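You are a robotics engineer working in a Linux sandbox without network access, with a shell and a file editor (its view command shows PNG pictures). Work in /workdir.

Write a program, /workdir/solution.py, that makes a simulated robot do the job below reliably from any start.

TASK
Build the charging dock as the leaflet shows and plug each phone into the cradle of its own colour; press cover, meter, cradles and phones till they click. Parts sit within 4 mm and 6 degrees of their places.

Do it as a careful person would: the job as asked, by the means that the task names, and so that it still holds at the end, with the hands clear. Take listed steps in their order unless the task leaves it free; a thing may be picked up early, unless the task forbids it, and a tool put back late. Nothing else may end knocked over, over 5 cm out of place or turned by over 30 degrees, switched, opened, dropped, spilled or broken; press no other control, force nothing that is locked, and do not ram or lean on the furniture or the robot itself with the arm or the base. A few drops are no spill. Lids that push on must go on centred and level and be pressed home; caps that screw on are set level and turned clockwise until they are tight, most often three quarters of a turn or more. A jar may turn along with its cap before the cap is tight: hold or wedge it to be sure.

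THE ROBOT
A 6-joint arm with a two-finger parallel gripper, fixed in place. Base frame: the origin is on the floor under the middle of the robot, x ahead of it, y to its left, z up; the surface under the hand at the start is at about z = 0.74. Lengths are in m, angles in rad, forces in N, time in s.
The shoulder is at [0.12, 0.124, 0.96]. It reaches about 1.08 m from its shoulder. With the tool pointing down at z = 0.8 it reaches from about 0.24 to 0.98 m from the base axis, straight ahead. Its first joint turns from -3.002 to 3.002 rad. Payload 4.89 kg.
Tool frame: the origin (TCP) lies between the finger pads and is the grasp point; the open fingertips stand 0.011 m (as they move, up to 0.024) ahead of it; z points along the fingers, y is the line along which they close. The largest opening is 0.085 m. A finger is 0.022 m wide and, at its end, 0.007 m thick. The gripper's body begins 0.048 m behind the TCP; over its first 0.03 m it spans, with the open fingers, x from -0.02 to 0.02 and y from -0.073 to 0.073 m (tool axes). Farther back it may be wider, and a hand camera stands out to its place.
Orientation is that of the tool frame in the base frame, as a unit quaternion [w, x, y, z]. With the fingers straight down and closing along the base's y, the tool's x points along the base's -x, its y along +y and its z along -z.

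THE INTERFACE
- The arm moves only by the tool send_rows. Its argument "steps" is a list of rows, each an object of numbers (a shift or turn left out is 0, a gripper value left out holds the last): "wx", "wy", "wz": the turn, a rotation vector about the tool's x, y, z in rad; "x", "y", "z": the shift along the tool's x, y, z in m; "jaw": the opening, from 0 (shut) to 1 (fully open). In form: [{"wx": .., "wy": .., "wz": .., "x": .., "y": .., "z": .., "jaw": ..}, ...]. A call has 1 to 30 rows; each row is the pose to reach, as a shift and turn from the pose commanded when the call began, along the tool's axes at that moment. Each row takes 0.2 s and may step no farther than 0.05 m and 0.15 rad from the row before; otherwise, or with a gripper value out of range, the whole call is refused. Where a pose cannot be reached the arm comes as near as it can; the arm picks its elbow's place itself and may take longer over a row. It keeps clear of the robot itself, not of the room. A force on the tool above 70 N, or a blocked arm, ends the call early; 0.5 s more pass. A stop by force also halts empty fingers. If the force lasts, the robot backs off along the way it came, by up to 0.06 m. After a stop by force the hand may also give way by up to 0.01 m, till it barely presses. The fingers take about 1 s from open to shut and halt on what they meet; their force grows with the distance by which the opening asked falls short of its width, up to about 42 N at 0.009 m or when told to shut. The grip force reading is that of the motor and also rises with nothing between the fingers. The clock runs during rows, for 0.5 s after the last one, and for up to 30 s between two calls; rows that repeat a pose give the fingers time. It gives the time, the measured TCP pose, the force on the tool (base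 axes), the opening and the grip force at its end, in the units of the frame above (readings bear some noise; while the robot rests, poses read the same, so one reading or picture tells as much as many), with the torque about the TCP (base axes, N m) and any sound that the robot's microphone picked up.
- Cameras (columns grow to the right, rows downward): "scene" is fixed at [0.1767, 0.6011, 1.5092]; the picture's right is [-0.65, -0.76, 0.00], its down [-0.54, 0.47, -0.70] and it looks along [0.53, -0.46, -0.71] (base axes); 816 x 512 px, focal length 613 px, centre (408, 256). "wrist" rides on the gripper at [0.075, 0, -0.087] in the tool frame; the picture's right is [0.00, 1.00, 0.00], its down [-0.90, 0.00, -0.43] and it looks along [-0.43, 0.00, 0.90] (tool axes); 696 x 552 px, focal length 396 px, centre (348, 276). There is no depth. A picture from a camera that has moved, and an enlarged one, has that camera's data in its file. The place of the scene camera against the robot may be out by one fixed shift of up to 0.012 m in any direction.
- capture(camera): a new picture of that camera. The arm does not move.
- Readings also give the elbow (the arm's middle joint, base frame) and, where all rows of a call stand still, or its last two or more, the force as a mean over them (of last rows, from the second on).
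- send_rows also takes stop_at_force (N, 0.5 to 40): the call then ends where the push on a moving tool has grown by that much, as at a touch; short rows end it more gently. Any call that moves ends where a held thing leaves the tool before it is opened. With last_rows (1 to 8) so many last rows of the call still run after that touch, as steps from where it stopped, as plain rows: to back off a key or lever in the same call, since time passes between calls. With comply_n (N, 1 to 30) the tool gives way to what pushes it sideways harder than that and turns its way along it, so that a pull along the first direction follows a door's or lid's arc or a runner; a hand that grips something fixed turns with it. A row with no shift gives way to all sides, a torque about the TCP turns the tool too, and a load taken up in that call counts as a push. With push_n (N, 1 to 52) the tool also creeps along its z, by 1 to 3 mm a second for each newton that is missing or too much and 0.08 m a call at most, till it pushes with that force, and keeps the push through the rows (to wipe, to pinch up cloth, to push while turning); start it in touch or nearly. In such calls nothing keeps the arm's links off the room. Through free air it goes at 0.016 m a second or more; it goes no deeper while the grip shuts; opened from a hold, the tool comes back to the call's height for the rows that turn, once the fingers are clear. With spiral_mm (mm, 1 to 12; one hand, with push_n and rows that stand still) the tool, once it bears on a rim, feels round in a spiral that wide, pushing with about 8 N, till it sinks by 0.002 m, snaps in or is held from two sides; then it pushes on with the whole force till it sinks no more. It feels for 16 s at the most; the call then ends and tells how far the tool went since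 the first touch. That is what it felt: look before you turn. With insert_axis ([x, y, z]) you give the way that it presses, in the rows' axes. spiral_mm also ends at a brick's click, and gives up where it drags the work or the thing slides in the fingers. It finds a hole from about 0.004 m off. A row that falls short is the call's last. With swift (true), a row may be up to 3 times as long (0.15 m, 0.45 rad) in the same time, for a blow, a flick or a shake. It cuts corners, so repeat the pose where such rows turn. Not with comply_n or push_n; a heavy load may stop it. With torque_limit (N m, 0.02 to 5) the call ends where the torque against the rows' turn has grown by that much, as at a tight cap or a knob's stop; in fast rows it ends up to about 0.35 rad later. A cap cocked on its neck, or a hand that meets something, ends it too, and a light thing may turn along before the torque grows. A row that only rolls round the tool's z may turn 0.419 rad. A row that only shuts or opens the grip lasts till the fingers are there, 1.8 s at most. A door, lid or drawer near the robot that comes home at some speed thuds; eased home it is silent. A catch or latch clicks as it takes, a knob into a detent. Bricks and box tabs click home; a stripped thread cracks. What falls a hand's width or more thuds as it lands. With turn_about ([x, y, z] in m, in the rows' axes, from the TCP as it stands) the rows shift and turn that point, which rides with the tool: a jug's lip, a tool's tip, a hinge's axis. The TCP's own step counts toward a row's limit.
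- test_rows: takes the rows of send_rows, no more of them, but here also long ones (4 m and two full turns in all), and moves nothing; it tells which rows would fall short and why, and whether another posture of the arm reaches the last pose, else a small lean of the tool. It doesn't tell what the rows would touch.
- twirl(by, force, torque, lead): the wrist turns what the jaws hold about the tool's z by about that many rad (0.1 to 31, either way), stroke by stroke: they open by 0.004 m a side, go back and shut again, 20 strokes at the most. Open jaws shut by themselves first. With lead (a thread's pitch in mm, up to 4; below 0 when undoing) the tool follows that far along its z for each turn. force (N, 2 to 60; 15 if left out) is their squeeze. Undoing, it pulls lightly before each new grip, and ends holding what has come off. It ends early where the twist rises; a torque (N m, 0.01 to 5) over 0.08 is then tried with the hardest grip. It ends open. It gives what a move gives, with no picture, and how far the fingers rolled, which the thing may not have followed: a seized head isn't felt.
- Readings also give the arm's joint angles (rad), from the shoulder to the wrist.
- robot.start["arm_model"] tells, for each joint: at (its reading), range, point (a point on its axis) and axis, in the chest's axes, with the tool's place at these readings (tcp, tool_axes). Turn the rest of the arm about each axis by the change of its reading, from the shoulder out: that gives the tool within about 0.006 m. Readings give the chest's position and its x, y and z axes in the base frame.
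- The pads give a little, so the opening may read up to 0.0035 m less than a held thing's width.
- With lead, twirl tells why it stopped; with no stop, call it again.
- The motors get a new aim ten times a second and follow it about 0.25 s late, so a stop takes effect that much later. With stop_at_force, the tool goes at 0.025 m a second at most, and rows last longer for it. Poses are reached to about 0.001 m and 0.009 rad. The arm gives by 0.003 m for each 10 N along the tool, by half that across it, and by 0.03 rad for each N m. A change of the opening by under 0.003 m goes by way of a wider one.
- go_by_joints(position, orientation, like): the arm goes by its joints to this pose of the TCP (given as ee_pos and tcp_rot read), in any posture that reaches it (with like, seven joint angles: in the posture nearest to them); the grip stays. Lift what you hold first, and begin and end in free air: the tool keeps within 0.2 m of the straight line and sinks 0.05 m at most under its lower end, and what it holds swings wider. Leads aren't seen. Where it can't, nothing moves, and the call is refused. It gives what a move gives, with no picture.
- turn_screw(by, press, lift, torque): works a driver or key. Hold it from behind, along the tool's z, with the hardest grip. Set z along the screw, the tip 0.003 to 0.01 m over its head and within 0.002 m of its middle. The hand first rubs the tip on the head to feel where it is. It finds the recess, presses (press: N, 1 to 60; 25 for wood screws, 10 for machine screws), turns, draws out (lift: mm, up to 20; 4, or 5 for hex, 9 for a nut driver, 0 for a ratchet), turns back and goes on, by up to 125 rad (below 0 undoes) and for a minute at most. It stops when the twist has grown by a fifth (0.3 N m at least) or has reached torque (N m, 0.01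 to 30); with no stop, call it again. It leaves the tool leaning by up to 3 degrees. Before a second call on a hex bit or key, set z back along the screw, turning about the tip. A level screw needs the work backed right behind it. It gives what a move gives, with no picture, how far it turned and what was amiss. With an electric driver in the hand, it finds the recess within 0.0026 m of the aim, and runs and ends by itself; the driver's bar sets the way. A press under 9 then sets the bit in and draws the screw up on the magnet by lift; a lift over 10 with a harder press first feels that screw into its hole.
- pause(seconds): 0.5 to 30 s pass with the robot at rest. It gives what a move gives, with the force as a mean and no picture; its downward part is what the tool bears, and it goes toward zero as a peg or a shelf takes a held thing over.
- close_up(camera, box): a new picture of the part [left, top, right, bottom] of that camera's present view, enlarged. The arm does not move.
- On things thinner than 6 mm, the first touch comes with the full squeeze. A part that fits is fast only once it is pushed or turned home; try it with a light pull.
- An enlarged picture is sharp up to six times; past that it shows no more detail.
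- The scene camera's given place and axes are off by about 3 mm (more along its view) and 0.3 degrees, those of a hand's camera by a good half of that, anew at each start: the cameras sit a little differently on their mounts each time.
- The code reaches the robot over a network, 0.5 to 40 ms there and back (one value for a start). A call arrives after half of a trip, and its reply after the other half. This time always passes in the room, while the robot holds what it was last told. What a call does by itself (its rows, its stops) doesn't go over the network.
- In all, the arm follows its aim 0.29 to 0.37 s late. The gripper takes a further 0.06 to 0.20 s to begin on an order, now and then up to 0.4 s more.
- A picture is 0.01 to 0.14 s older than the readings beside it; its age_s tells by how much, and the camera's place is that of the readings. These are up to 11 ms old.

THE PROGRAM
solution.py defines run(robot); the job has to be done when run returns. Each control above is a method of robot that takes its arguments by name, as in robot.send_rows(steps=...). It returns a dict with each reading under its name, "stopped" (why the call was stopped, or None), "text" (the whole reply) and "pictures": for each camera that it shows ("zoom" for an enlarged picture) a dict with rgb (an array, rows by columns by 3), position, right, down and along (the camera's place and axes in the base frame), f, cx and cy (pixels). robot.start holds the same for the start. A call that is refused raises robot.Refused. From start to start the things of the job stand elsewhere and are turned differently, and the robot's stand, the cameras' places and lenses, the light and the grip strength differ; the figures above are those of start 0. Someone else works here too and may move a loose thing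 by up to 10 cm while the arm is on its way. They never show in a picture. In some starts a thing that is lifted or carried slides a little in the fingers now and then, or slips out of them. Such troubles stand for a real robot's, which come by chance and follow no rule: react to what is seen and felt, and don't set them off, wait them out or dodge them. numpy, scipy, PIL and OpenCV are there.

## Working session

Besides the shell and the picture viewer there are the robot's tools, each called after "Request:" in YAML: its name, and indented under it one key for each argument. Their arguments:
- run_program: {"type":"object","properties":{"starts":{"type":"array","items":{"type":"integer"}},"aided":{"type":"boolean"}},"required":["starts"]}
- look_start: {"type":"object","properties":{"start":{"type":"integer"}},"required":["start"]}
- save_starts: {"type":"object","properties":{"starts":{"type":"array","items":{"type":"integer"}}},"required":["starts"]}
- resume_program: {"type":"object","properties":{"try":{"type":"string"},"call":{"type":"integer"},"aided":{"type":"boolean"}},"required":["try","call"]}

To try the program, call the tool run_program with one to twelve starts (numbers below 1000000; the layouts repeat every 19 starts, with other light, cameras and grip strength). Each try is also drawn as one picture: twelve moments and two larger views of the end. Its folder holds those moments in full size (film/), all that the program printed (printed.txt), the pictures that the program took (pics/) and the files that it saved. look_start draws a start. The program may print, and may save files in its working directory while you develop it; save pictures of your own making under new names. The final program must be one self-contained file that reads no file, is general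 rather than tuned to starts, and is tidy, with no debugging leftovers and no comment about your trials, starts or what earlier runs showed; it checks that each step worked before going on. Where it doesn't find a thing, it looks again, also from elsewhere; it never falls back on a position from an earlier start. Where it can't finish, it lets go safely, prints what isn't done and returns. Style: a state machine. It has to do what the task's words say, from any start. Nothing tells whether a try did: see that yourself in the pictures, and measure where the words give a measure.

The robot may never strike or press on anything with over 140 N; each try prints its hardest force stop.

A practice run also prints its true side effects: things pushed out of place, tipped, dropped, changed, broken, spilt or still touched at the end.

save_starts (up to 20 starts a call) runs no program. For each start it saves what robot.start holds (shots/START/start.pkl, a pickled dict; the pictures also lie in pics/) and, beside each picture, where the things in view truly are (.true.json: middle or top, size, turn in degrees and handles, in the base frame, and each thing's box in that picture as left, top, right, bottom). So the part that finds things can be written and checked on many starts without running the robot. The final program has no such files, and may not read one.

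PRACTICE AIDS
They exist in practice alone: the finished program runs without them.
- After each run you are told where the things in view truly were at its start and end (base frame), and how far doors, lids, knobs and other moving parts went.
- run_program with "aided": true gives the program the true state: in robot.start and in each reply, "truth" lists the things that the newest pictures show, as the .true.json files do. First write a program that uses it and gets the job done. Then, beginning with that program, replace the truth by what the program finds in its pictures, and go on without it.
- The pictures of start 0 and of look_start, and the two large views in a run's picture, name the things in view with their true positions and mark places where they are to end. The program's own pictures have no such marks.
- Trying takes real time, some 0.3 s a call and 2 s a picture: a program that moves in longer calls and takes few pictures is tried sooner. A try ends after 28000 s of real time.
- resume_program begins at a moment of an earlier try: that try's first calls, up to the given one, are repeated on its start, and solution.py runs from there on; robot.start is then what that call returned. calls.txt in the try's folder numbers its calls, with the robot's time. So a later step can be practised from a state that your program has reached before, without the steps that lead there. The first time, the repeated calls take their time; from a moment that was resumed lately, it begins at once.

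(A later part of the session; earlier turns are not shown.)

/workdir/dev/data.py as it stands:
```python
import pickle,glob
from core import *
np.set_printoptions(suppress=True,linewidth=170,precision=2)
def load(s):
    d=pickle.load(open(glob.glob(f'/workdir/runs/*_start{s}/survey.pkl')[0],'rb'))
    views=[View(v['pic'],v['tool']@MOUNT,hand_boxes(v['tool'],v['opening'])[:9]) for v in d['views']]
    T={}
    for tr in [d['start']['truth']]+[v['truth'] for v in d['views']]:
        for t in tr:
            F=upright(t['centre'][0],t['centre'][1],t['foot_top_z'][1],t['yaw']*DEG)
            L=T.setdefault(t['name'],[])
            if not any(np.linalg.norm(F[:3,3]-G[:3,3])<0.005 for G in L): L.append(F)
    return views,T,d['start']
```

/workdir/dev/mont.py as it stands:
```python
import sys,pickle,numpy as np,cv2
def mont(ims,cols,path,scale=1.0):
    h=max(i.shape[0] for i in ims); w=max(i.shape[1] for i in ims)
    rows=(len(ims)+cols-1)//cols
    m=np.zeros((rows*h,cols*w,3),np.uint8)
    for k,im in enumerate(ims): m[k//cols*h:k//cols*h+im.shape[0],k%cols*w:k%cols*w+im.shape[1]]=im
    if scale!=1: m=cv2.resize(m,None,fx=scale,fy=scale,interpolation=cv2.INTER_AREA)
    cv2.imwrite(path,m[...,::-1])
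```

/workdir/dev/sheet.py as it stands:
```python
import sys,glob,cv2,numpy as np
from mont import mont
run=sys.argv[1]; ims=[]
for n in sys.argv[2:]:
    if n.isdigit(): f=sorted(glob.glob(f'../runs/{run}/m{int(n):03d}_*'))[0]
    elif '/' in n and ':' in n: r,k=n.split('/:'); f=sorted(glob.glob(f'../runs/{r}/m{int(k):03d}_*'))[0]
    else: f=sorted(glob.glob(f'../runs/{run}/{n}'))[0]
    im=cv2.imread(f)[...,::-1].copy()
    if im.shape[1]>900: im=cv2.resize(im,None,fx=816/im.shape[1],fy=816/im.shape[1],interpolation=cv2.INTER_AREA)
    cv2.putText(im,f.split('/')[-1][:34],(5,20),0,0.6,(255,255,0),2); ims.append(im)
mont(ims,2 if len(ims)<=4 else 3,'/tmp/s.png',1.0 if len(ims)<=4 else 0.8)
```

View /tmp/s.png

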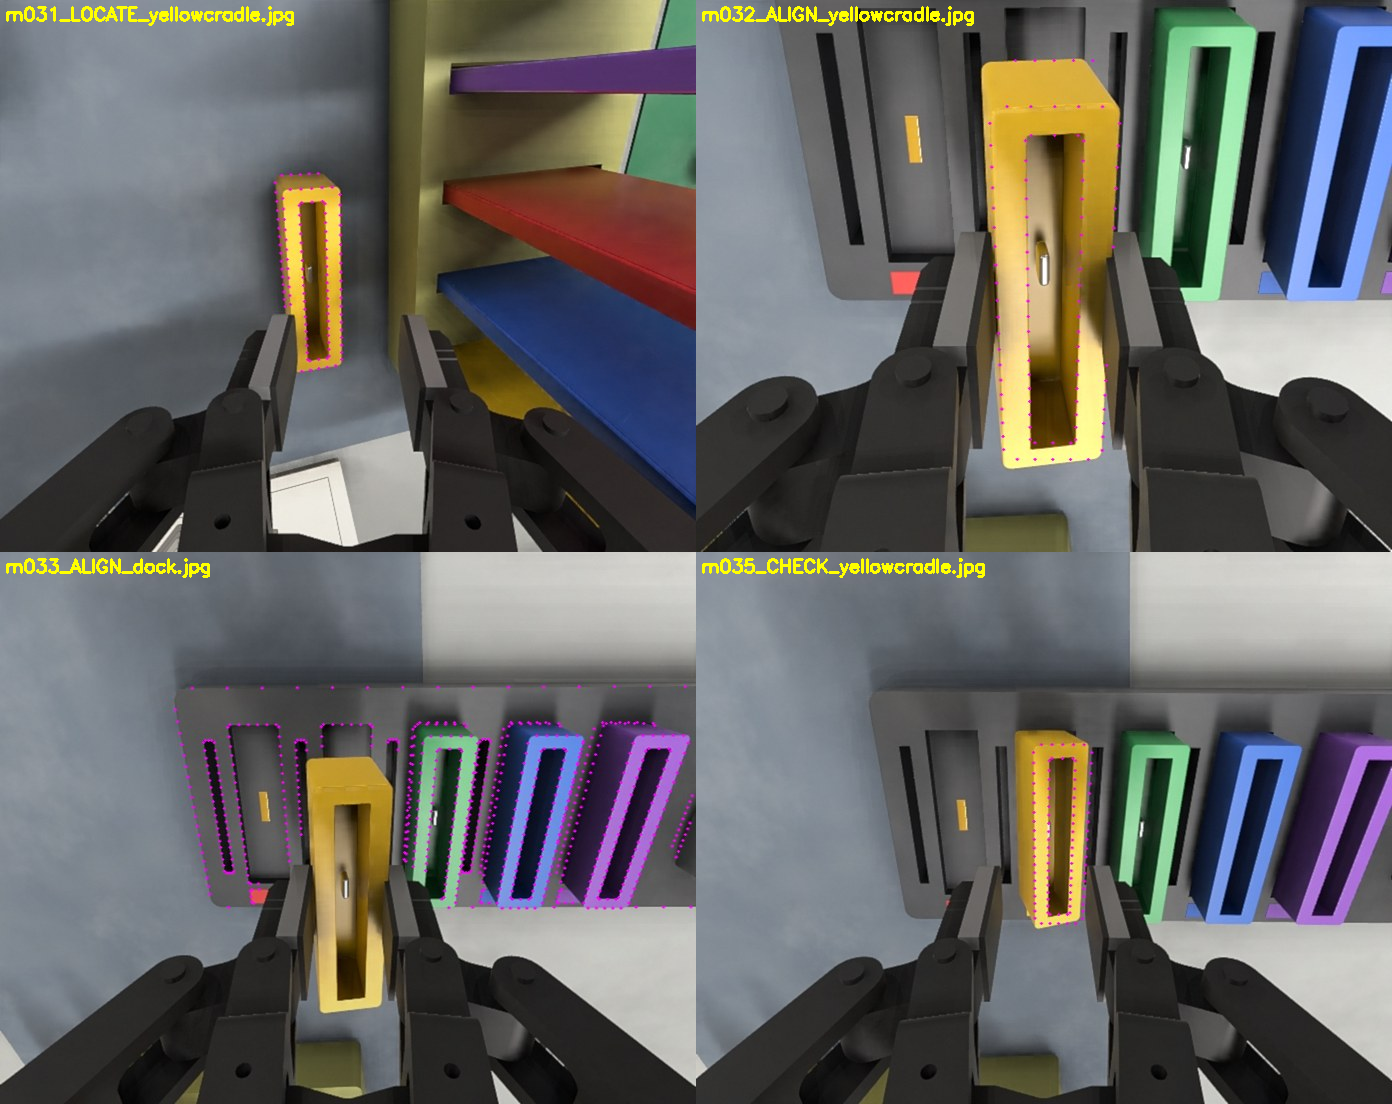

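```bash
cd /workdir/runs/019_start5; awk '/LOCATE purple phone/,/FINISH/' printed.txt | grep -v "GRASP\|CARRY\|ALIGN\|INSERT\|RELEASE\|CHECK\|PRESS" | cut -c1-150 | sed 's/  */ /g'
```

```text
[269 t=377] LOCATE purple phone
 fit m071 d= purple phone [ 1.3 0.4 -0.9 0.1 24. -0.6] merit 0.76 sup 0.89 seen 0.43
 fit m072 d= purple phone [ -1.3 -0.4 -0.9 -0.1 -23.9 -0.6] merit 0.14 sup 0.89 seen 0.43
 grip w 72 yaw -9 roll 0.00 pitch -0.03 at [541.7 380.5 894.4]
 grip 71.9 F 39 [0.3 0.5 0.1]
 fit m073 d= purple phone [ 1.2 0.2 0.5 -1.4 -20. -0.7] merit 0.62 sup 0.72 seen 0.58
 fit m074 d= dock [-0.2 0.4 0.3 0.1 0.3 -0.9] merit 0.77 sup 0.94 seen 0.14
 cmd 23.0 [ 1.2 0.5 22.8 0.1 -1.1 -2.8] F [-0.3 0.2 -2.4]
 cmd 15.5 [ 1.3 0.6 16. 0.1 -1.1 -2.8] F [-0.8 -0.5 -2. ]
 cmd 10.5 [ 1.2 -0.1 11.1 -2.8 -1.1 -1.4] F [ 0.4 -0.6 -1.4]
 cmd 5.5 [ 1. -0.5 6.1 -4.2 -2.5 -1.4] F [ 0.7 -1.5 -1.4]
 cmd 0.5 [ 0.7 -0.6 1.2 -4.2 -5.3 -2.8] F [ 0.8 -1. -1.4]
 cmd -1.0 [ 0.7 -0.7 0.8 -2.8 -3.9 -2.8] F [ 0.1 -0.3 2.4]
 >> ['heard: snap']
 cmd -2.5 [ 0.8 -1.3 -0. -2.8 -3.9 -2.8] F [ 1.5 -0.5 3. ]
 cmd -2.5 [ 1. -1.4 -0. -2.8 -3.9 -4.2] F [0.2 0.2 0.1]
 fit m075 d= dock [-0.1 0. 0.3 0.3 0.1 0.8] merit 0.78 sup 0.91 seen 0.24
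 fit m076 d= purple phone [-0.4 0.4 -1.1 -0.4 17.3 4.2] merit 0.78 sup 0.91 seen 0.47
[288 t=404] LOCATE blue phone
 fit m077 d= blue phone [ -1.1 -0.7 -1. 1.2 -20.1 0.2] merit 0.15 sup 0.97 seen 0.44
 fit m078 d= blue phone [ 1.1 0.7 -1. -1.2 20.1 0.2] merit 0.83 sup 0.97 seen 0.44
 grip w 72 yaw 171 roll -0.00 pitch 0.02 at [620.9 368.3 894.4]
[290 t=408] LOCATE blue phone
 fit m079 d= blue phone [-0.5 -0.1 -0.6 -0.7 -1.7 -0.6] merit 0.86 sup 1.00 seen 0.42
 fit m080 d= blue phone [ 0.5 0.1 -0.6 0.7 1.7 -0.6] merit 0.16 sup 1.00 seen 0.42
 grip w 72 yaw -9 roll 0.00 pitch -0.02 at [621.5 368.2 893.9]
 grip 71.6 F 39 [-0.4 0.9 0.3]
 fit m081 d= blue phone [ -1.3 1.7 -1.1 -4.3 -17.5 -2.8] merit 0.67 sup 0.78 seen 0.58
 fit m082 d= dock [-0.1 0.1 -0. 0.2 -0.2 -0.5] merit 0.56 sup 0.85 seen 0.13
 cmd 23.0 [ 0.6 -1.2 24.4 -4.3 0.1 -0.3] F [ 0.7 0.1 -2.1]
 cmd 15.5 [ 0.4 -1. 16.1 -4.3 0.1 -0.3] F [-0.3 -0.6 -1.6]
 cmd 10.5 [-1. -1. 11.9 -4.3 8.6 -0.3] F [-1.6 -0.5 -1.6]
 cmd 5.5 [-1. -0.7 6.1 -2.9 4.4 -0.3] F [-2. -0.2 -1. ]
 cmd 0.5 [-0.8 -0.5 2.1 -2.9 10. -0.4] F [-2.2 0.4 -1.5]
 cmd -1.0 [-0.6 -0.5 -0.6 -2.9 7.2 -0.4] F [-1.5 0.6 -0.7]
 cmd -2.5 [-1.2 -0.1 -1.7 -5.8 10. -1.7] F [-1.7 -0. -0.4]
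 cmd -4.0 [-0.9 -0.3 -1.9 -2.9 10. -0.4] F [-2.8 1.1 1.6]
 >> ['heard: snap, pop']
 cmd -5.5 [-0.4 -0.7 -2.8 -2.9 10. -0.4] F [-1.5 1.2 3.9]
 cmd -5.5 [-0.3 -0.7 -2.8 -2.9 10. -0.4] F [-0.1 0. -0.1]
 fit m083 d= dock [ 0.1 -0.4 0.1 0.3 -0.3 0.7] merit 0.74 sup 0.89 seen 0.20
 fit m084 d= blue phone [-0.9 -0.2 -1.8 -3.8 10.9 -4. ] merit 0.69 sup 0.80 seen 0.44
[311 t=434] MEND 
 mend [671.9 86.5 858.3] [ 0.1 1.3 -0.2]
 mend [650.2 87. 807.9] [-0.4 -0.3 -1.1]
 mend [650.1 86.9 802.7] [ 0.5 -0.6 0.7]
 mend [650.1 87.1 800.8] [ 0.9 -0.3 -0.3]
 >> ['heard: snap']
 mend [650.3 87.1 799.7] [ 1.1 -0.4 3.3]
 mend [671.2 87.8 857. ] [-0.5 0.1 -0.1]
[317 t=446] LOCATE green phone
 fit m085 d= green phone [ 1.1 0.3 -0.6 0.5 26.9 0.2] merit 0.74 sup 0.86 seen 0.46
 fit m086 d= green phone [ -1. -0.2 -0.6 -0.6 -27. 0.2] merit 0.14 sup 0.88 seen 0.46
 grip w 72 yaw -9 roll 0.00 pitch -0.03 at [502.4 386.6 894.6]
 grip 71.8 F 39 [-0.1 0.7 2. ]
 fit m087 d= green phone [ -0.9 1.7 -2.8 -2.3 -23.3 -1.8] merit 0.65 sup 0.78 seen 0.61
 fit m088 d= dock [ 0. -0. -0. -0. 0.8 -0.5] merit 0.76 sup 0.89 seen 0.12
 cmd 23.0 [ 2.2 1.4 21.7 -0.6 -3.1 -1.6] F [ 0.2 0.4 -0.8]
 cmd 15.5 [ 1.2 0.5 15.6 -0.6 -0.3 -1.6] F [-0.9 0.2 -0.1]
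 cmd 10.5 [-0.3 1.1 10.2 2.2 5.3 -1.6] F [-2.7 1.4 -1.2]
 cmd 5.5 [-0.3 0. 6.1 2.2 5.3 -1.6] F [-2. -0.3 -0.7]
 cmd 0.5 [-0.1 -0.4 -0.1 2.2 5.3 -1.6] F [-1.8 -0.3 -1.9]
 cmd -1.0 [ 0. -0.4 -1.6 2.2 2.5 -1.6] F [-2. 0.6 -0.2]
 cmd -2.5 [ 0.1 -0.5 -2.1 3.6 3.9 -1.6] F [-2.9 1.1 2.1]
 cmd -4.0 [ 0. -0.2 -2.3 0.8 3.9 -1.6] F [-2.3 -0.3 2.9]
 >> ['heard: snap, pop']
 cmd -5.5 [ 0.8 -0.3 -3.1 -3.5 2.5 -1.6] F [-2.7 -1.2 6.1]
 cmd -5.5 [ 0.4 -0.3 -3.1 -3.5 5.3 -0.2] F [-0.2 0.2 -0.1]
 fit m089 d= dock [ 0.2 -0. -0.1 -0. 0. 1.5] merit 0.77 sup 0.93 seen 0.16
 fit m090 d= green phone [-1.7 0.3 -1.1 -3.7 3. 3.1] merit 0.70 sup 0.82 seen 0.46
[338 t=473] MEND 
 mend [669.8 132.4 857. ] [ 0. 0.8 -1.4]
 mend [651.6 130.7 804.5] [-1.1 0. 0. ]
 mend [651.1 129.6 799.6] [-0.5 -0.3 0.9]
 >> ['heard: snap']
 mend [651.3 129.8 798.9] [ 0.4 -0.1 3. ]
 mend [671. 129.8 856.9] [-0.3 0.1 0. ]
[343 t=484] LOCATE yellow phone
 fit m091 d= yellow phone [ 1. 0.1 -0.8 3.8 19.1 -0.1] merit 0.86 sup 1.00 seen 0.46
 fit m092 d= yellow phone [ -1. -0.1 -0.8 -3.7 -19.1 -0.1] merit 0.16 sup 1.00 seen 0.46
 grip w 72 yaw -9 roll -0.00 pitch -0.02 at [660.7 362.8 894.7]
 grip 72.1 F 38 [0.2 0. 0.2]
 fit m093 d= yellow phone [ -0.7 0.7 -1.2 -2. -13.4 6.6] merit 0.71 sup 0.83 seen 0.60
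 fit m094 d= dock [-0.1 -0.1 -0. -0.1 -0.3 -1.1] merit 0.81 sup 0.94 seen 0.14
 cmd 23.0 [ 0.2 1. 21.9 0.6 -0.3 -3.5] F [ 0.7 0.8 -1.4]
 cmd 15.5 [ 0.2 1.3 15.7 4.9 3.9 -3.5] F [-1.8 -0.3 -1.1]
 cmd 10.5 [-0.8 1.3 11.6 0.7 11. 0.7] F [-2.5 -0.7 -1.5]
 cmd 5.5 [-0.2 0.8 6.2 2.1 6.8 -0.7] F [-2.5 -0.3 -1.2]
 cmd 0.5 [-0.7 0.2 0.7 0.7 8.2 -0.7] F [-2.4 -0.5 -1.9]
 cmd -1.0 [-0.4 0.6 -0.3 2.1 9.6 -0.7] F [-1.8 1.3 -1.4]
 cmd -2.5 [-0.6 0.4 -1.1 2.1 6.8 -0.7] F [-1.3 0.5 -0.3]
 >> ['heard: snap, pop']
 cmd -4.0 [ 0.1 0.7 -2.6 -2.2 5.4 -3.5] F [-0.5 -0.9 1.8]
 cmd -4.0 [ 0.1 0.7 -2.5 -2.2 5.4 -0.7] F [ 0. -0.1 -0. ]
 fit m095 d= dock [-0.2 0.1 -0.1 -0. -0.3 0.5] merit 0.72 sup 0.87 seen 0.12
 fit m096 d= yellow phone [-0.8 0.7 -1.5 0.9 8.7 -2.5] merit 0.78 sup 0.94 seen 0.43
[363 t=509] MEND 
 mend [674.9 171.6 855.3] [ 0.7 0.4 -1. ]
 mend [653.2 171.8 805.6] [ 0.8 0.3 -0.2]
 mend [653.2 171.6 801.1] [-0.1 0.5 -0.1]
 mend [653.4 171.8 799.9] [ 0.3 -0.2 -0.4]
 >> ['heard: snap']
 mend [652.5 172.4 798.1] [0.4 0.1 1.9]
 mend [673.6 171.1 857.3] [ 0.7 -0.6 -0.3]
[369 t=521] LOCATE red phone
 fit m097 d= red phone [ 1.3 0.5 -0.8 0.7 22.8 -0.9] merit 0.83 sup 0.97 seen 0.46
 fit m098 d= red phone [ -1.3 -0.5 -0.8 -0.8 -22.8 -0.9] merit 0.16 sup 0.97 seen 0.46
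 grip w 72 yaw -9 roll 0.00 pitch -0.02 at [581.2 374.5 894.5]
 grip 72.0 F 39 [0.1 0. 0.1]
 fit m099 d= red phone [ -1. 0.7 -2. -0.1 -16.6 -4.3] merit 0.75 sup 0.87 seen 0.61
 fit m100 d= dock [ 0.1 -0.1 -0. -0. 0.1 -1.5] merit 0.80 sup 0.93 seen 0.14
 cmd 23.0 [ 2.2 -0.4 24.2 2.4 -1.9 2. ] F [-0.2 0.1 -1.6]
 cmd 15.5 [ 2.7 -0.4 17. -0.4 -1.9 2. ] F [-0.2 -0.1 2.7]
 cmd 10.5 [ 2.6 -0.3 16.9 -3.2 -1.9 2. ] F [ 1. -1.7 14.1]
 cmd 72.0 [ 1.2 0. 71.4 2.4 -1.9 2. ] F [ 0.6 0.1 -0.7]
 fit m101 d= red phone [-0.1 0.1 -0.1 -4. -5.8 3. ] merit 0.66 sup 0.78 seen 0.61
 fit m102 d= dock [ 0.1 0. -0.1 -0.2 -0.2 -0.1] merit 0.78 sup 0.93 seen 0.15
 cmd 23.0 [ 2.2 -0.1 23.1 2.9 -0.4 5.1] F [-0.3 0.5 -1.3]
 cmd 15.5 [ 1.4 0. 16.1 1.5 3.8 5.1] F [-1.3 -1. 0. ]
 cmd 10.5 [ 0. 0.7 10.5 1.5 3.8 5.1] F [-1.8 -0.5 -1.6]
 cmd 5.5 [-0.3 -0.4 6.5 2.9 8.1 5.1] F [-2.6 0.7 -0. ]
 cmd 0.5 [-0.1 -0.3 2.7 1.4 12.3 5.1] F [-3.1 0.6 0.1]
 cmd -1.0 [-0.1 -0.3 1.3 1.5 6.6 5.1] F [-1.9 -0.5 -0.8]
 cmd -2.5 [ 0.2 -0.1 -1.1 2.9 8.1 5.1] F [-2.3 -0.2 -1.5]
 cmd -4.0 [ 0.1 -0.2 -1.7 -2.8 8.1 5.2] F [-2.5 -1.5 0.3]
 >> ['heard: snap, pop']
 cmd -5.5 [ 0.4 -0.9 -2.7 -4.2 3.8 5.2] F [-1.4 -0.6 3.7]
 cmd -5.5 [ 0.2 -1. -2.7 -5.6 5.2 5.2] F [-0.1 0.2 0. ]
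 fit m103 d= dock [-0.1 -0.1 0.1 -0.2 -0.4 0.4] merit 0.74 sup 0.91 seen 0.12
 fit m104 d= red phone [-1.5 0.3 -1.6 -2.6 8.9 -2.1] merit 0.71 sup 0.82 seen 0.43
[396 t=553] MEND 
 mend [674.8 211.6 856.8] [0. 0.5 0.3]
 mend [652.9 210.8 807.4] [-0.1 0.5 0.8]
 mend [652.6 211.7 802. ] [ 0.5 -0.4 -0.5]
 mend [652.6 212. 799.6] [0.1 0.1 0.9]
 >> ['heard: snap']
 mend [652.7 211.8 797.8] [ 0.3 -0.4 0.6]
 mend [672.3 212.8 857.7] [ 0.6 -0.1 -0.4]
[402 t=565] FINISH 
```

```bash
cd /workdir/dev; python sheet.py 019_start5 73 87 85 90
```

```text
(no output)
```

View /tmp/s.png

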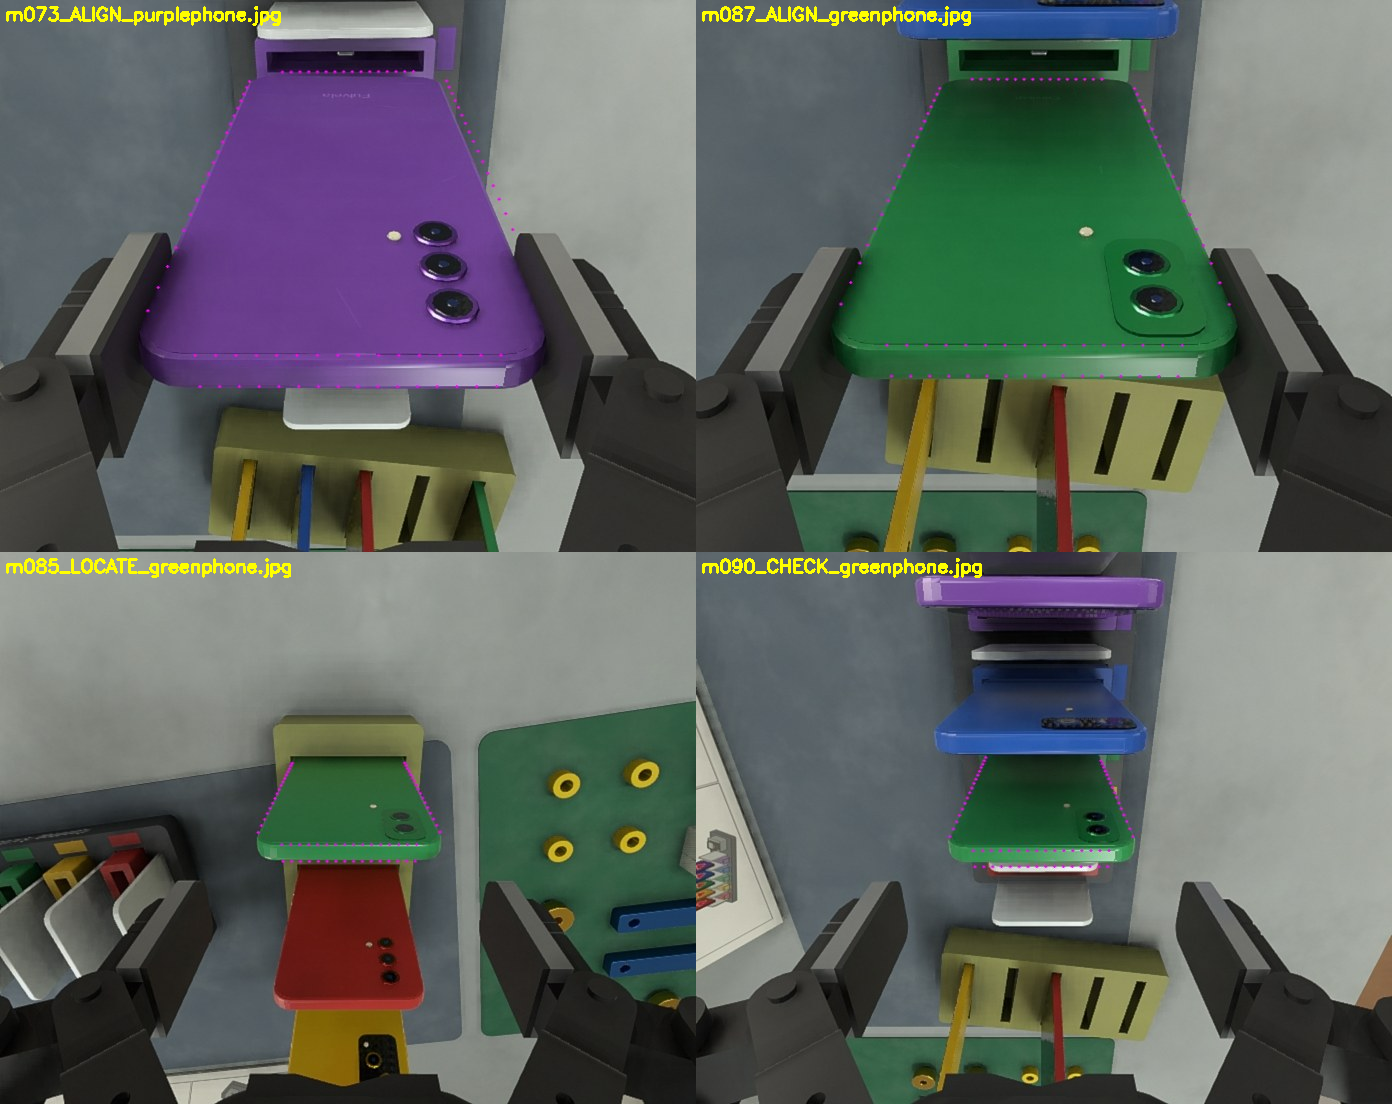

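```bash
cd /workdir/dev; ls ../runs/019_start0/m* | tail -32 | head -8; python sheet.py 019_start0 019_start1/:11 019_start2/:105 019_start2/:109 019_start2/:106 $(ls ../runs/019_start0/m*ALIGN_yellowphone* | head -1 | sed 's/.*m\([0-9]*\)_.*/\1/') $(( $(ls ../runs/019_start0/m*ALIGN_yellowphone* | head -1 | sed 's/.*m0*\([0-9]*\)_.*/\1/') + 1 ))
```

```text
../runs/019_start0/m085_LOCATE_greenphone.jpg
../runs/019_start0/m086_LOCATE_greenphone.jpg
../runs/019_start0/m087_ALIGN_greenphone.jpg
../runs/019_start0/m088_ALIGN_dock.jpg
../runs/019_start0/m089_CHECK_dock.jpg
../runs/019_start0/m090_CHECK_greenphone.jpg
../runs/019_start0/m091_LOCATE_yellowphone.jpg
../runs/019_start0/m092_LOCATE_yellowphone.jpg
```

View /tmp/s.png

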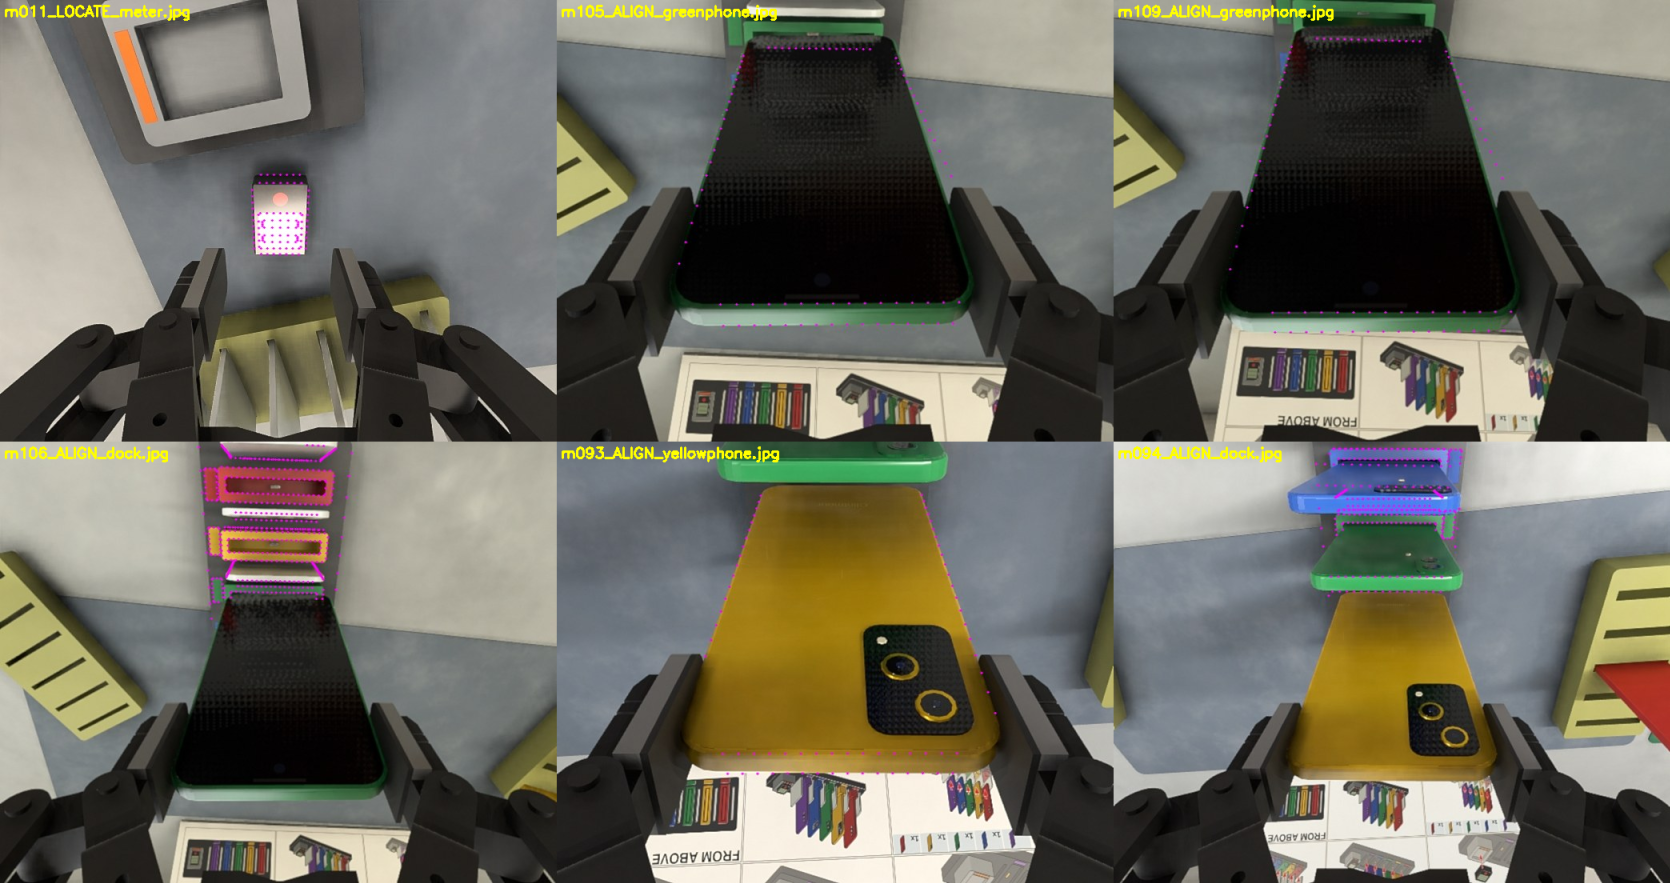

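```bash
cd /workdir/dev; cat > t_aim.py <<'E'
import re,glob,numpy as np
np.set_printoptions(suppress=True,precision=2,linewidth=150)
P=[]
for f in glob.glob('../runs/019_start*/printed.txt'):
    st=None;prev=None;name=''
    for l in open(f):
        m=re.match(r'\[\d+ t=\d+\] (\w+) ?(.*)',l)
        if m:
            st=m.group(1); prev=None
            if st=='LOCATE': name=m.group(2)
            continue
        m=re.match(r'\s+cmd (\S+) \[(.*?)\] F \[(.*?)\]',l)
        if m and st=='INSERT':
            c=float(m.group(1)); e=np.array(m.group(2).split(),float); e[2]-=c; F=np.array(m.group(3).split(),float)
            if prev is not None and c<prev[0]-5: P.append((name.split()[-1] if 'div' not in name else 'divider',prev[1],e,F))
            prev=(c,e)
for k in('module','cover','meter','cradle','divider','phone'):
    A=np.array([p[1] for p in P if p[0]==k]);B=np.array([p[2] for p in P if p[0]==k])
    print(k,len(A),'gap mean',A.mean(0),'sd',A.std(0),'\n    peck-gap mean',(B-A).mean(0),'sd',(B-A).std(0))
E
python t_aim.py; for s in 0 2 5; do awk '/LOCATE divider 1/,/LOCATE purple phone/' ../runs/019_start$s/printed.txt | awk '/INSERT/{f=1} /PRESS/{f=0} f' | cut -c1-120 | sed 's/  */ /g' | head -30; done | head -70
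```

```text
module 4 gap mean [ 0.05 -0.38  0.1  -0.83 -1.6  -0.95] sd [0.38 0.42 0.85 2.7  2.94 2.42] 
    peck-gap mean [0.03 0.15 0.32 2.22 1.7  2.62] sd [0.65 0.5  0.31 2.14 4.7  2.74]
cover 4 gap mean [ 0.15  0.42 -0.1  -0.6  -1.62  0.98] sd [0.57 0.38 0.67 2.38 0.93 3.79] 
    peck-gap mean [ 0.08 -0.1   0.55  0.   -0.   -0.7 ] sd [0.29 0.2  0.5  0.99 0.99 1.21]
meter 3 gap mean [-0.43 -0.03  0.33 -0.3  -0.97 -0.57] sd [0.4  0.87 0.17 1.63 1.47 4.1 ] 
    peck-gap mean [ 0.23  0.17  1.   -0.5   1.2   1.17] sd [0.37 0.53 0.36 1.71 0.88 0.85]
cradle 17 gap mean [ 0.13 -0.2   0.14  0.06 -0.25 -0.04] sd [0.89 0.93 0.56 2.   2.43 2.27] 
    peck-gap mean [-0.25  0.09  1.06  0.92  0.86 -0.04] sd [0.67 0.6  1.24 1.69 1.07 1.05]
divider 20 gap mean [ 0.12 -0.57  0.58  0.03  0.34  1.  ] sd [0.97 0.85 0.64 2.09 2.59 2.67] 
    peck-gap mean [ 0.02  0.21  0.41 -0.17 -0.11 -0.42] sd [0.67 0.69 0.99 1.15 1.5  1.  ]
phone 59 gap mean [-0.17 -0.22  0.38 -1.33  0.05  0.78] sd [1.04 0.73 0.68 2.29 2.78 2.49] 
    peck-gap mean [ 0.58  0.01  3.5  -2.01 -0.38 -0.26] sd [0.76 0.35 2.52 2.48 2.09 0.74]
[222 t=323] INSERT 
 cmd 17.0 [-1.4 -2.4 17.1 -2. 2.6 -3.2] F [-1.1 -1.1 -0.4]
 cmd 9.5 [-0.4 -1.2 9.5 -2. 2.6 -3.2] F [-0.5 0.8 -0.3]
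[242 t=349] INSERT 
 cmd 17.0 [-0.7 -1.6 18.8 -0.9 -0.9 -1. ] F [-0.4 -1.1 -0.3]
 cmd 9.5 [-0.9 -1.9 11.3 -0.9 -0.9 -1. ] F [ 0.1 -0.4 0.1]
[249 t=355] INSERT 
 cmd 17.0 [-0.9 -0.2 17.6 -2.2 1.5 0. ] F [ 0.6 -0.5 -0.4]
 cmd 9.5 [-1.4 -0. 10. -2.2 1.5 0. ] F [-0. -0.7 -0.2]
[268 t=379] INSERT 
 cmd 17.0 [-0.7 -1.7 17.7 3.7 -0.3 0.9] F [-0. 0.2 -0.3]
 cmd 9.5 [-0.9 -0.4 10.5 3.7 -0.3 0.9] F [ 0.3 -0.5 -1.3]
[288 t=404] INSERT 
 cmd 17.0 [-1.1 -0. 18.7 3.6 0.7 5.2] F [-0.6 0.5 -1.3]
 cmd 9.5 [-0.4 -0.7 10.2 3.7 -1.3 5.2] F [-0.5 -0.1 -0.9]
[307 t=429] INSERT 
 cmd 17.0 [ 0. -0.4 17.7 0.7 0.2 1.7] F [-0.7 0. -1. ]
 cmd 9.5 [-0.2 -0. 9.6 0.7 0.2 1.7] F [-1.3 -0.6 0.2]
[326 t=451] INSERT 
 cmd 17.0 [-1.3 -2. 18.8 0.1 -3.2 -0.5] F [-0.8 0.1 -1.1]
 cmd 9.5 [ 0.2 -1.4 11.4 0.1 -3.2 -0.5] F [-0.2 0.3 -0.7]
[167 t=235] INSERT 
 cmd 17.0 [ 0. 0.2 17.7 -3.1 2.9 2.3] F [ 0.1 -0.4 -0.8]
 cmd 9.5 [-0. -0.7 10.6 -1.2 0.8 2.3] F [ 0.3 0.4 -0. ]
[185 t=256] INSERT 
 cmd 17.0 [ 1.3 -0.1 17.1 -1.7 -3.8 0. ] F [ 0.3 0.2 -0.4]
 cmd 9.5 [ 0.1 -0.8 10.3 -1.5 0.2 0. ] F [-1. 1.5 2.4]
[204 t=277] INSERT 
 cmd 17.0 [ 0.1 0.5 17.4 2.1 1.2 -1.5] F [ 0.1 -0.2 -0.7]
 cmd 9.5 [ 0. 0.5 10.1 2.1 1.2 -1.5] F [-0.6 -0. -0.4]
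[223 t=299] INSERT 
 cmd 17.0 [ 0.5 -0.3 17.8 -2.2 -4.2 4.1] F [ 0.9 0.6 -1. ]
 cmd 9.5 [ 0.6 -0.5 10.2 -2.2 -4.2 4.1] F [-0.5 -0.1 0.3]
[241 t=320] INSERT 
 cmd 17.0 [ 0.2 -0.4 17.7 2. -0.7 3.1] F [0. 0. 0.5]
 cmd 9.5 [ 0.6 -0.2 10.4 1.9 -2.7 3.1] F [-0.5 -0.7 -0.6]
[260 t=343] INSERT 
 cmd 17.0 [ 1.1 -0.1 17.3 -0. -1.6 1.8] F [-0. 0.1 -0.8]
 cmd 9.5 [ 0.5 0. 10. -0. -1.6 1.8] F [-0.4 0.2 -0.2]
[164 t=238] INSERT 
 cmd 17.0 [ 0.2 -1.4 16.5 0.1 4.4 -3.4] F [ 1.2 -0.5 0.1]
 cmd 9.5 [ 0.3 0.1 9.1 -1.3 3. -6.2] F [ 0.3 -0.7 0.4]
[183 t=265] INSERT 
 cmd 17.0 [ 0.6 -0.6 17.9 -4. 3. 3.9] F [-0.8 0.1 -0.2]
 cmd 9.5 [-0.3 0.4 11.4 -1.2 3. 3.9] F [-0. 0.4 0.4]
[201 t=291] INSERT 
 cmd 17.0 [-0.4 0.7 16.4 1.3 5.4 5.4] F [-0. -0. -0.6]
 cmd 9.5 [ 0.5 0. 8.4 -0.1 3.9 2.6] F [ 1.2 0.6 -0. ]
[219 t=316] INSERT 
 cmd 17.0 [ 2.4 -0. 16.8 0.8 -1.5 -1.4] F [ 0.3 -0.6 0.1]
 cmd 9.5 [ 2.5 0.5 12.9 -0.6 -2.9 -1.4] F [-0.5 -0.6 6. ]
 cmd 17.0 [ 1.6 0.2 17.4 0.8 -1.5 -1.4] F [-0.5 0.1 0.2]
 cmd 9.5 [ 1. 0.8 12.1 -2. 1.4 -1.4] F [-2.5 0.5 2.6]
[240 t=342] INSERT 
 cmd 17.0 [ 0.5 -0.5 17.5 2.3 -0.4 4.7] F [-0.7 0.1 -0.1]
 cmd 9.5 [ 1.2 -0.9 10.5 2.3 -0.4 1.9] F [-1.2 -0.4 0.2]
[259 t=367] INSERT 
 cmd 17.0 [ 0.5 -1.4 17.8 -0.7 3. -0.8] F [ 0.2 1. -0.7]
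 cmd 9.5 [-0.1 -0.8 11.4 -2.1 4.4 -0.8] F [-0.5 -0.3 4.4]
```

```bash
cd /workdir/dev; cat > stats.py <<'E'
import re,glob,sys,numpy as np,collections
np.set_printoptions(suppress=True,precision=1,linewidth=190)
D=collections.defaultdict(list)
for f in sum((glob.glob(f'../runs/{r}_start*/log.txt') or glob.glob(f'../runs/{r}_start*/printed.txt') for r in sys.argv[1:]),[]):
    st=None;part=''
    for l in open(f):
        m=re.match(r'\[\d+ t=\d+\] (\w+) ?(.*)',l)
        if m:
            st=m.group(1)
            if st=='LOCATE': part=m.group(2).strip()
            continue
        m=re.match(r'\s+fit (m\d+) d= (.*?) \[(.*?)\] merit (\S+) sup (\S+) seen (\S+)',l)
        if m:
            k=lambda n:'divider' if 'div' in n else n.split()[-1]
            name=k(m.group(2)); v=[*map(float,m.group(3).split()),*map(float,m.groups()[3:])]
            if name=='phone' and st=='LOCATE' and v[6]<0.3*v[7]: continue
            D[st,name+('/'+k(part) if name=='dock' else '')].append((v,f.split('/')[2][4:]+':'+m.group(1)))
for k in sorted(D):
    A=np.array([v for v,_ in D[k]]); w=A[:,6].argmin()
    print('%-7s %-13s n%3d'%(*k,len(A)),'mean',A[:,:6].mean(0),'sd',A[:,:6].std(0),'merit %.2f min %.2f (%s) seen %.2f'%(np.median(A[:,6]),A[w,6],D[k][w][1],np.median(A[:,8])))
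E
python stats.py 019 | sed 's/  */ /g'; cat t_plan.py | head -40
```

```text
ALIGN cover n 4 mean [-0.5 0.4 -0.3 5.6 -1.8 0.9] sd [0.9 0.4 0.3 6.5 2.8 2.9] merit 0.76 min 0.74 (start1:m007) seen 0.74
ALIGN cradle n 15 mean [ 0.4 -0. 0.2 -0.9 -0. -0.7] sd [ 0.9 0.4 0.6 10.4 0.9 3.8] merit 0.85 min 0.78 (start0:m032) seen 0.66
ALIGN divider n 19 mean [-0. -0.4 -0.6 -0.9 -4.2 -0.5] sd [ 1.1 0.7 1.2 2.7 28. 2.3] merit 0.87 min 0.75 (start2:m042) seen 0.61
ALIGN dock/cover n 4 mean [ 0. 0.1 -0. 0.3 0.1 -0.3] sd [0.2 0.1 0.1 0.3 0.1 0.3] merit 0.82 min 0.79 (start1:m008) seen 0.46
ALIGN dock/cradle n 15 mean [ 0.1 -0. 0. 0.3 -0.2 -0.4] sd [0.3 0.2 0.2 0.4 0.3 1. ] merit 0.84 min 0.58 (start0:m038) seen 0.49
ALIGN dock/divider n 19 mean [-0.1 0. -0. -0.1 0.1 0.2] sd [0.2 0.3 0.2 0.2 0.4 0.9] merit 0.77 min 0.59 (start0:m060) seen 0.26
ALIGN dock/meter n 3 mean [ 0. 0.2 0. -0.1 0.1 -0.1] sd [0.1 0.3 0.1 0. 0.1 0.4] merit 0.84 min 0.80 (start0:m013) seen 0.48
ALIGN dock/module n 4 mean [-0.1 -0. 0. 0.5 0.1 0.3] sd [0.1 0.3 0.1 0.6 0.1 1. ] merit 0.84 min 0.83 (start1:m003) seen 0.51
ALIGN dock/phone n 35 mean [-0. 0. 0. -0. -0. -0.2] sd [0.3 0.1 0.1 0.1 0.4 2. ] merit 0.67 min 0.13 (start0:m116) seen 0.14
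ALIGN meter n 3 mean [-0.6 0. -0.7 -1.8 6.2 -0.6] sd [0.2 0.7 0.2 6.1 5.8 1.4] merit 0.71 min 0.61 (start5:m012) seen 0.73
ALIGN module n 4 mean [ 0.6 -0.2 0.4 -5.9 -0.8 -1.5] sd [ 0.3 0.3 0.6 15.5 1. 2. ] merit 0.88 min 0.85 (start0:m002) seen 0.62
ALIGN phone n 35 mean [-0.3 0.2 -0.4 -1.6 -2.6 -1. ] sd [ 0.8 0.6 1.1 3.3 20.4 3.9] merit 0.66 min 0.57 (start2:m087) seen 0.58
CHECK cover n 4 mean [ 0.2 -0.2 -0.2 4.3 -0.9 -0.7] sd [0.3 0.4 0.1 3.8 1.8 2.5] merit 0.98 min 0.98 (start5:m010) seen 0.75
CHECK cradle n 15 mean [ 0.3 0.2 -0.1 0.1 -0. 0.3] sd [1.3 0.2 0.3 3. 0.4 1.8] merit 0.99 min 0.49 (start0:m035) seen 0.66
CHECK divider n 18 mean [ 0.2 -0.2 -0.8 -1.4 1.7 1.5] sd [ 1.8 0.4 0.9 2.6 14.1 2.3] merit 0.97 min 0.04 (start2:m055) seen 0.46
CHECK dock/cover n 4 mean [ 0. -0.2 0. 0.3 -0.1 -0.4] sd [0.1 0.3 0.1 0.2 0.1 1.3] merit 0.82 min 0.81 (start1:m009) seen 0.40
CHECK dock/cradle n 15 mean [-0.2 -0.1 0.2 0.4 0. 0.1] sd [0.2 0.2 0.3 0.4 0.2 0.9] merit 0.84 min 0.54 (start0:m039) seen 0.48
CHECK dock/divider n 18 mean [ 0.1 -0. -0. 0. -0.1 -0.2] sd [0.2 0.2 0.2 0.2 0.3 0.6] merit 0.77 min 0.58 (start0:m056) seen 0.30
CHECK dock/meter n 3 mean [ 0.1 0.1 -0.1 -0.4 -0.2 0.4] sd [0.2 0.2 0. 0.5 0.2 2.2] merit 0.84 min 0.84 (start5:m014) seen 0.50
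CHECK dock/module n 4 mean [ 0.1 -0.1 0.1 0.3 -0.1 0.4] sd [0.1 0.1 0.1 0.6 0.1 0.1] merit 0.81 min 0.79 (start0:m004) seen 0.46
CHECK dock/phone n 10 mean [0.1 0. 0. 0. 0.1 0.4] sd [0.2 0.2 0.1 0.2 0.4 0.6] merit 0.71 min 0.64 (start2:m075) seen 0.18
CHECK meter n 3 mean [-0. -0.1 0.8 1.7 -0.5 0.3] sd [0. 0.4 0.3 0.6 0.2 2.2] merit 0.92 min 0.88 (start5:m015) seen 0.72
CHECK module n 4 mean [-0.1 -0.2 0.4 1.2 -1.2 0.6] sd [0.3 0.4 0.2 2.8 0.9 2.3] merit 0.99 min 0.99 (start5:m005) seen 0.59
CHECK phone n 10 mean [-0.6 0.4 -1.3 -2.9 4.2 -1.1] sd [ 0.8 0.5 0.7 4.6 13.4 4.4] merit 0.69 min 0.38 (start0:m084) seen 0.46
LOCATE cover n 4 mean [-0.1 -0.3 -1.1 0.4 -0.5 1.1] sd [0.8 0.8 0.8 0.3 0.8 2.9] merit 0.96 min 0.93 (start2:m006) seen 0.75
LOCATE cradle n 15 mean [-0.3 0.5 -0.6 -0.2 0. -1.3] sd [1. 0.7 1.2 0.6 0.2 3.7] merit 0.99 min 0.90 (start2:m016) seen 0.69
LOCATE divider n 18 mean [-1. 0.7 -0.4 0.3 1.4 2.8] sd [ 2.9 0.8 0.6 1.1 29.3 3.7] merit 0.98 min 0.92 (start0:m053) seen 0.46
LOCATE meter n 10 mean [-0.2 0.2 -0.5 0.4 0.1 6.4] sd [ 0.6 0.7 0.7 0.1 0.1 10.5] merit 0.44 min 0.38 (start1:m011) seen 0.78
LOCATE module n 4 mean [ 0.3 0.1 -1.1 -0.8 -0.1 3. ] sd [0.9 0.7 0.9 0.3 0.1 4.7] merit 0.99 min 0.87 (start2:m001) seen 0.67
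LOCATE phone n 14 mean [ 0.7 0.7 -0.8 1.8 10.4 0.9] sd [ 0.7 0.5 0.2 2.6 20.1 2.7] merit 0.79 min 0.70 (start2:m071) seen 0.44
from data import *
from mont import mont
import sys,time
for s in map(int,sys.argv[1:]):
    views,T,st=load(s); w=white_of(views)
    for v in views: v.white=w
    K=Kinematics(st); b=Bench(K); t0=time.time()
    b.take_stock(views)
    line=f'{s} ({time.time()-t0:.0f}s) missing {[t.name for t in b.things if not t.known]} board {b.board.frame[:2,3]} {yaw_of(b.board.frame)/DEG:.1f}' if b.board.known else f'{s} no board'
    for t in b.things:
        n={'dock':'dock base','cover':'module cover','meter':'current meter'}.get(t.name,t.name.replace('phone','mended phone'))
        if n in T and t.known:
            e=np.linalg.norm((t.frame-T[n][0])[:3,3])*1000; a=wrap(yaw_of(t.frame)-yaw_of(T[n][0])); a=math.asin(math.sin(a)) if t.kind.symmetric else a
            if e>6 or abs(a)>.05: line+=f' BAD {t.name} {e:.0f} {a/DEG:.0f}'
    pickle.dump(b,open(f'/tmp/bench{s}.pkl','wb'))
    t0=time.time()
    for p in b.parts:
        if not p.known: continue
        r=b.choose_grip(p)
        if r is None: line+=f'\n    {p.name}: NO GRIP at {p.frame[:2,3]} yaw {yaw_of(p.frame)/DEG:.0f}'; p.put(b.place_of(p),b.dock); continue
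        g,flip=r; place=b.place_of(p)@flip; tool=g.tool_to_pick(p.frame); yaw,lean=split_turn(tool)
        c=apply(inverse(g.hold),(0,0,fingertip(g.width)-p.kind.grip_depth/2))
        if abs(lean).max()>.01 or np.hypot(*c[:2])>.001 or g.width<.01: line+=f'\n    {p.name}: w {g.width*1000:.0f} yaw {yaw/DEG:.0f} lean {lean[:2]} shift {c[:2]*1000}'
        p.put(place,b.dock)
    print(line,f'\n    plan {time.time()-t0:.0f}s',flush=True)
```

```bash
cd /workdir/dev; python - <<'E'
import cv2,glob
from mont import mont
ims=[]
for s in (19,26,31,34,22,23):
    f=glob.glob(f'../runs/01[67]_start{s}/pics/000_scene.png')[0]
    im=cv2.imread(f)[...,::-1].copy(); cv2.putText(im,f'layout {s%19}',(5,25),0,0.8,(255,255,0),2); ims.append(im)
mont(ims,3,'/tmp/s.png',0.72)
E
```

```text
(no output)
```

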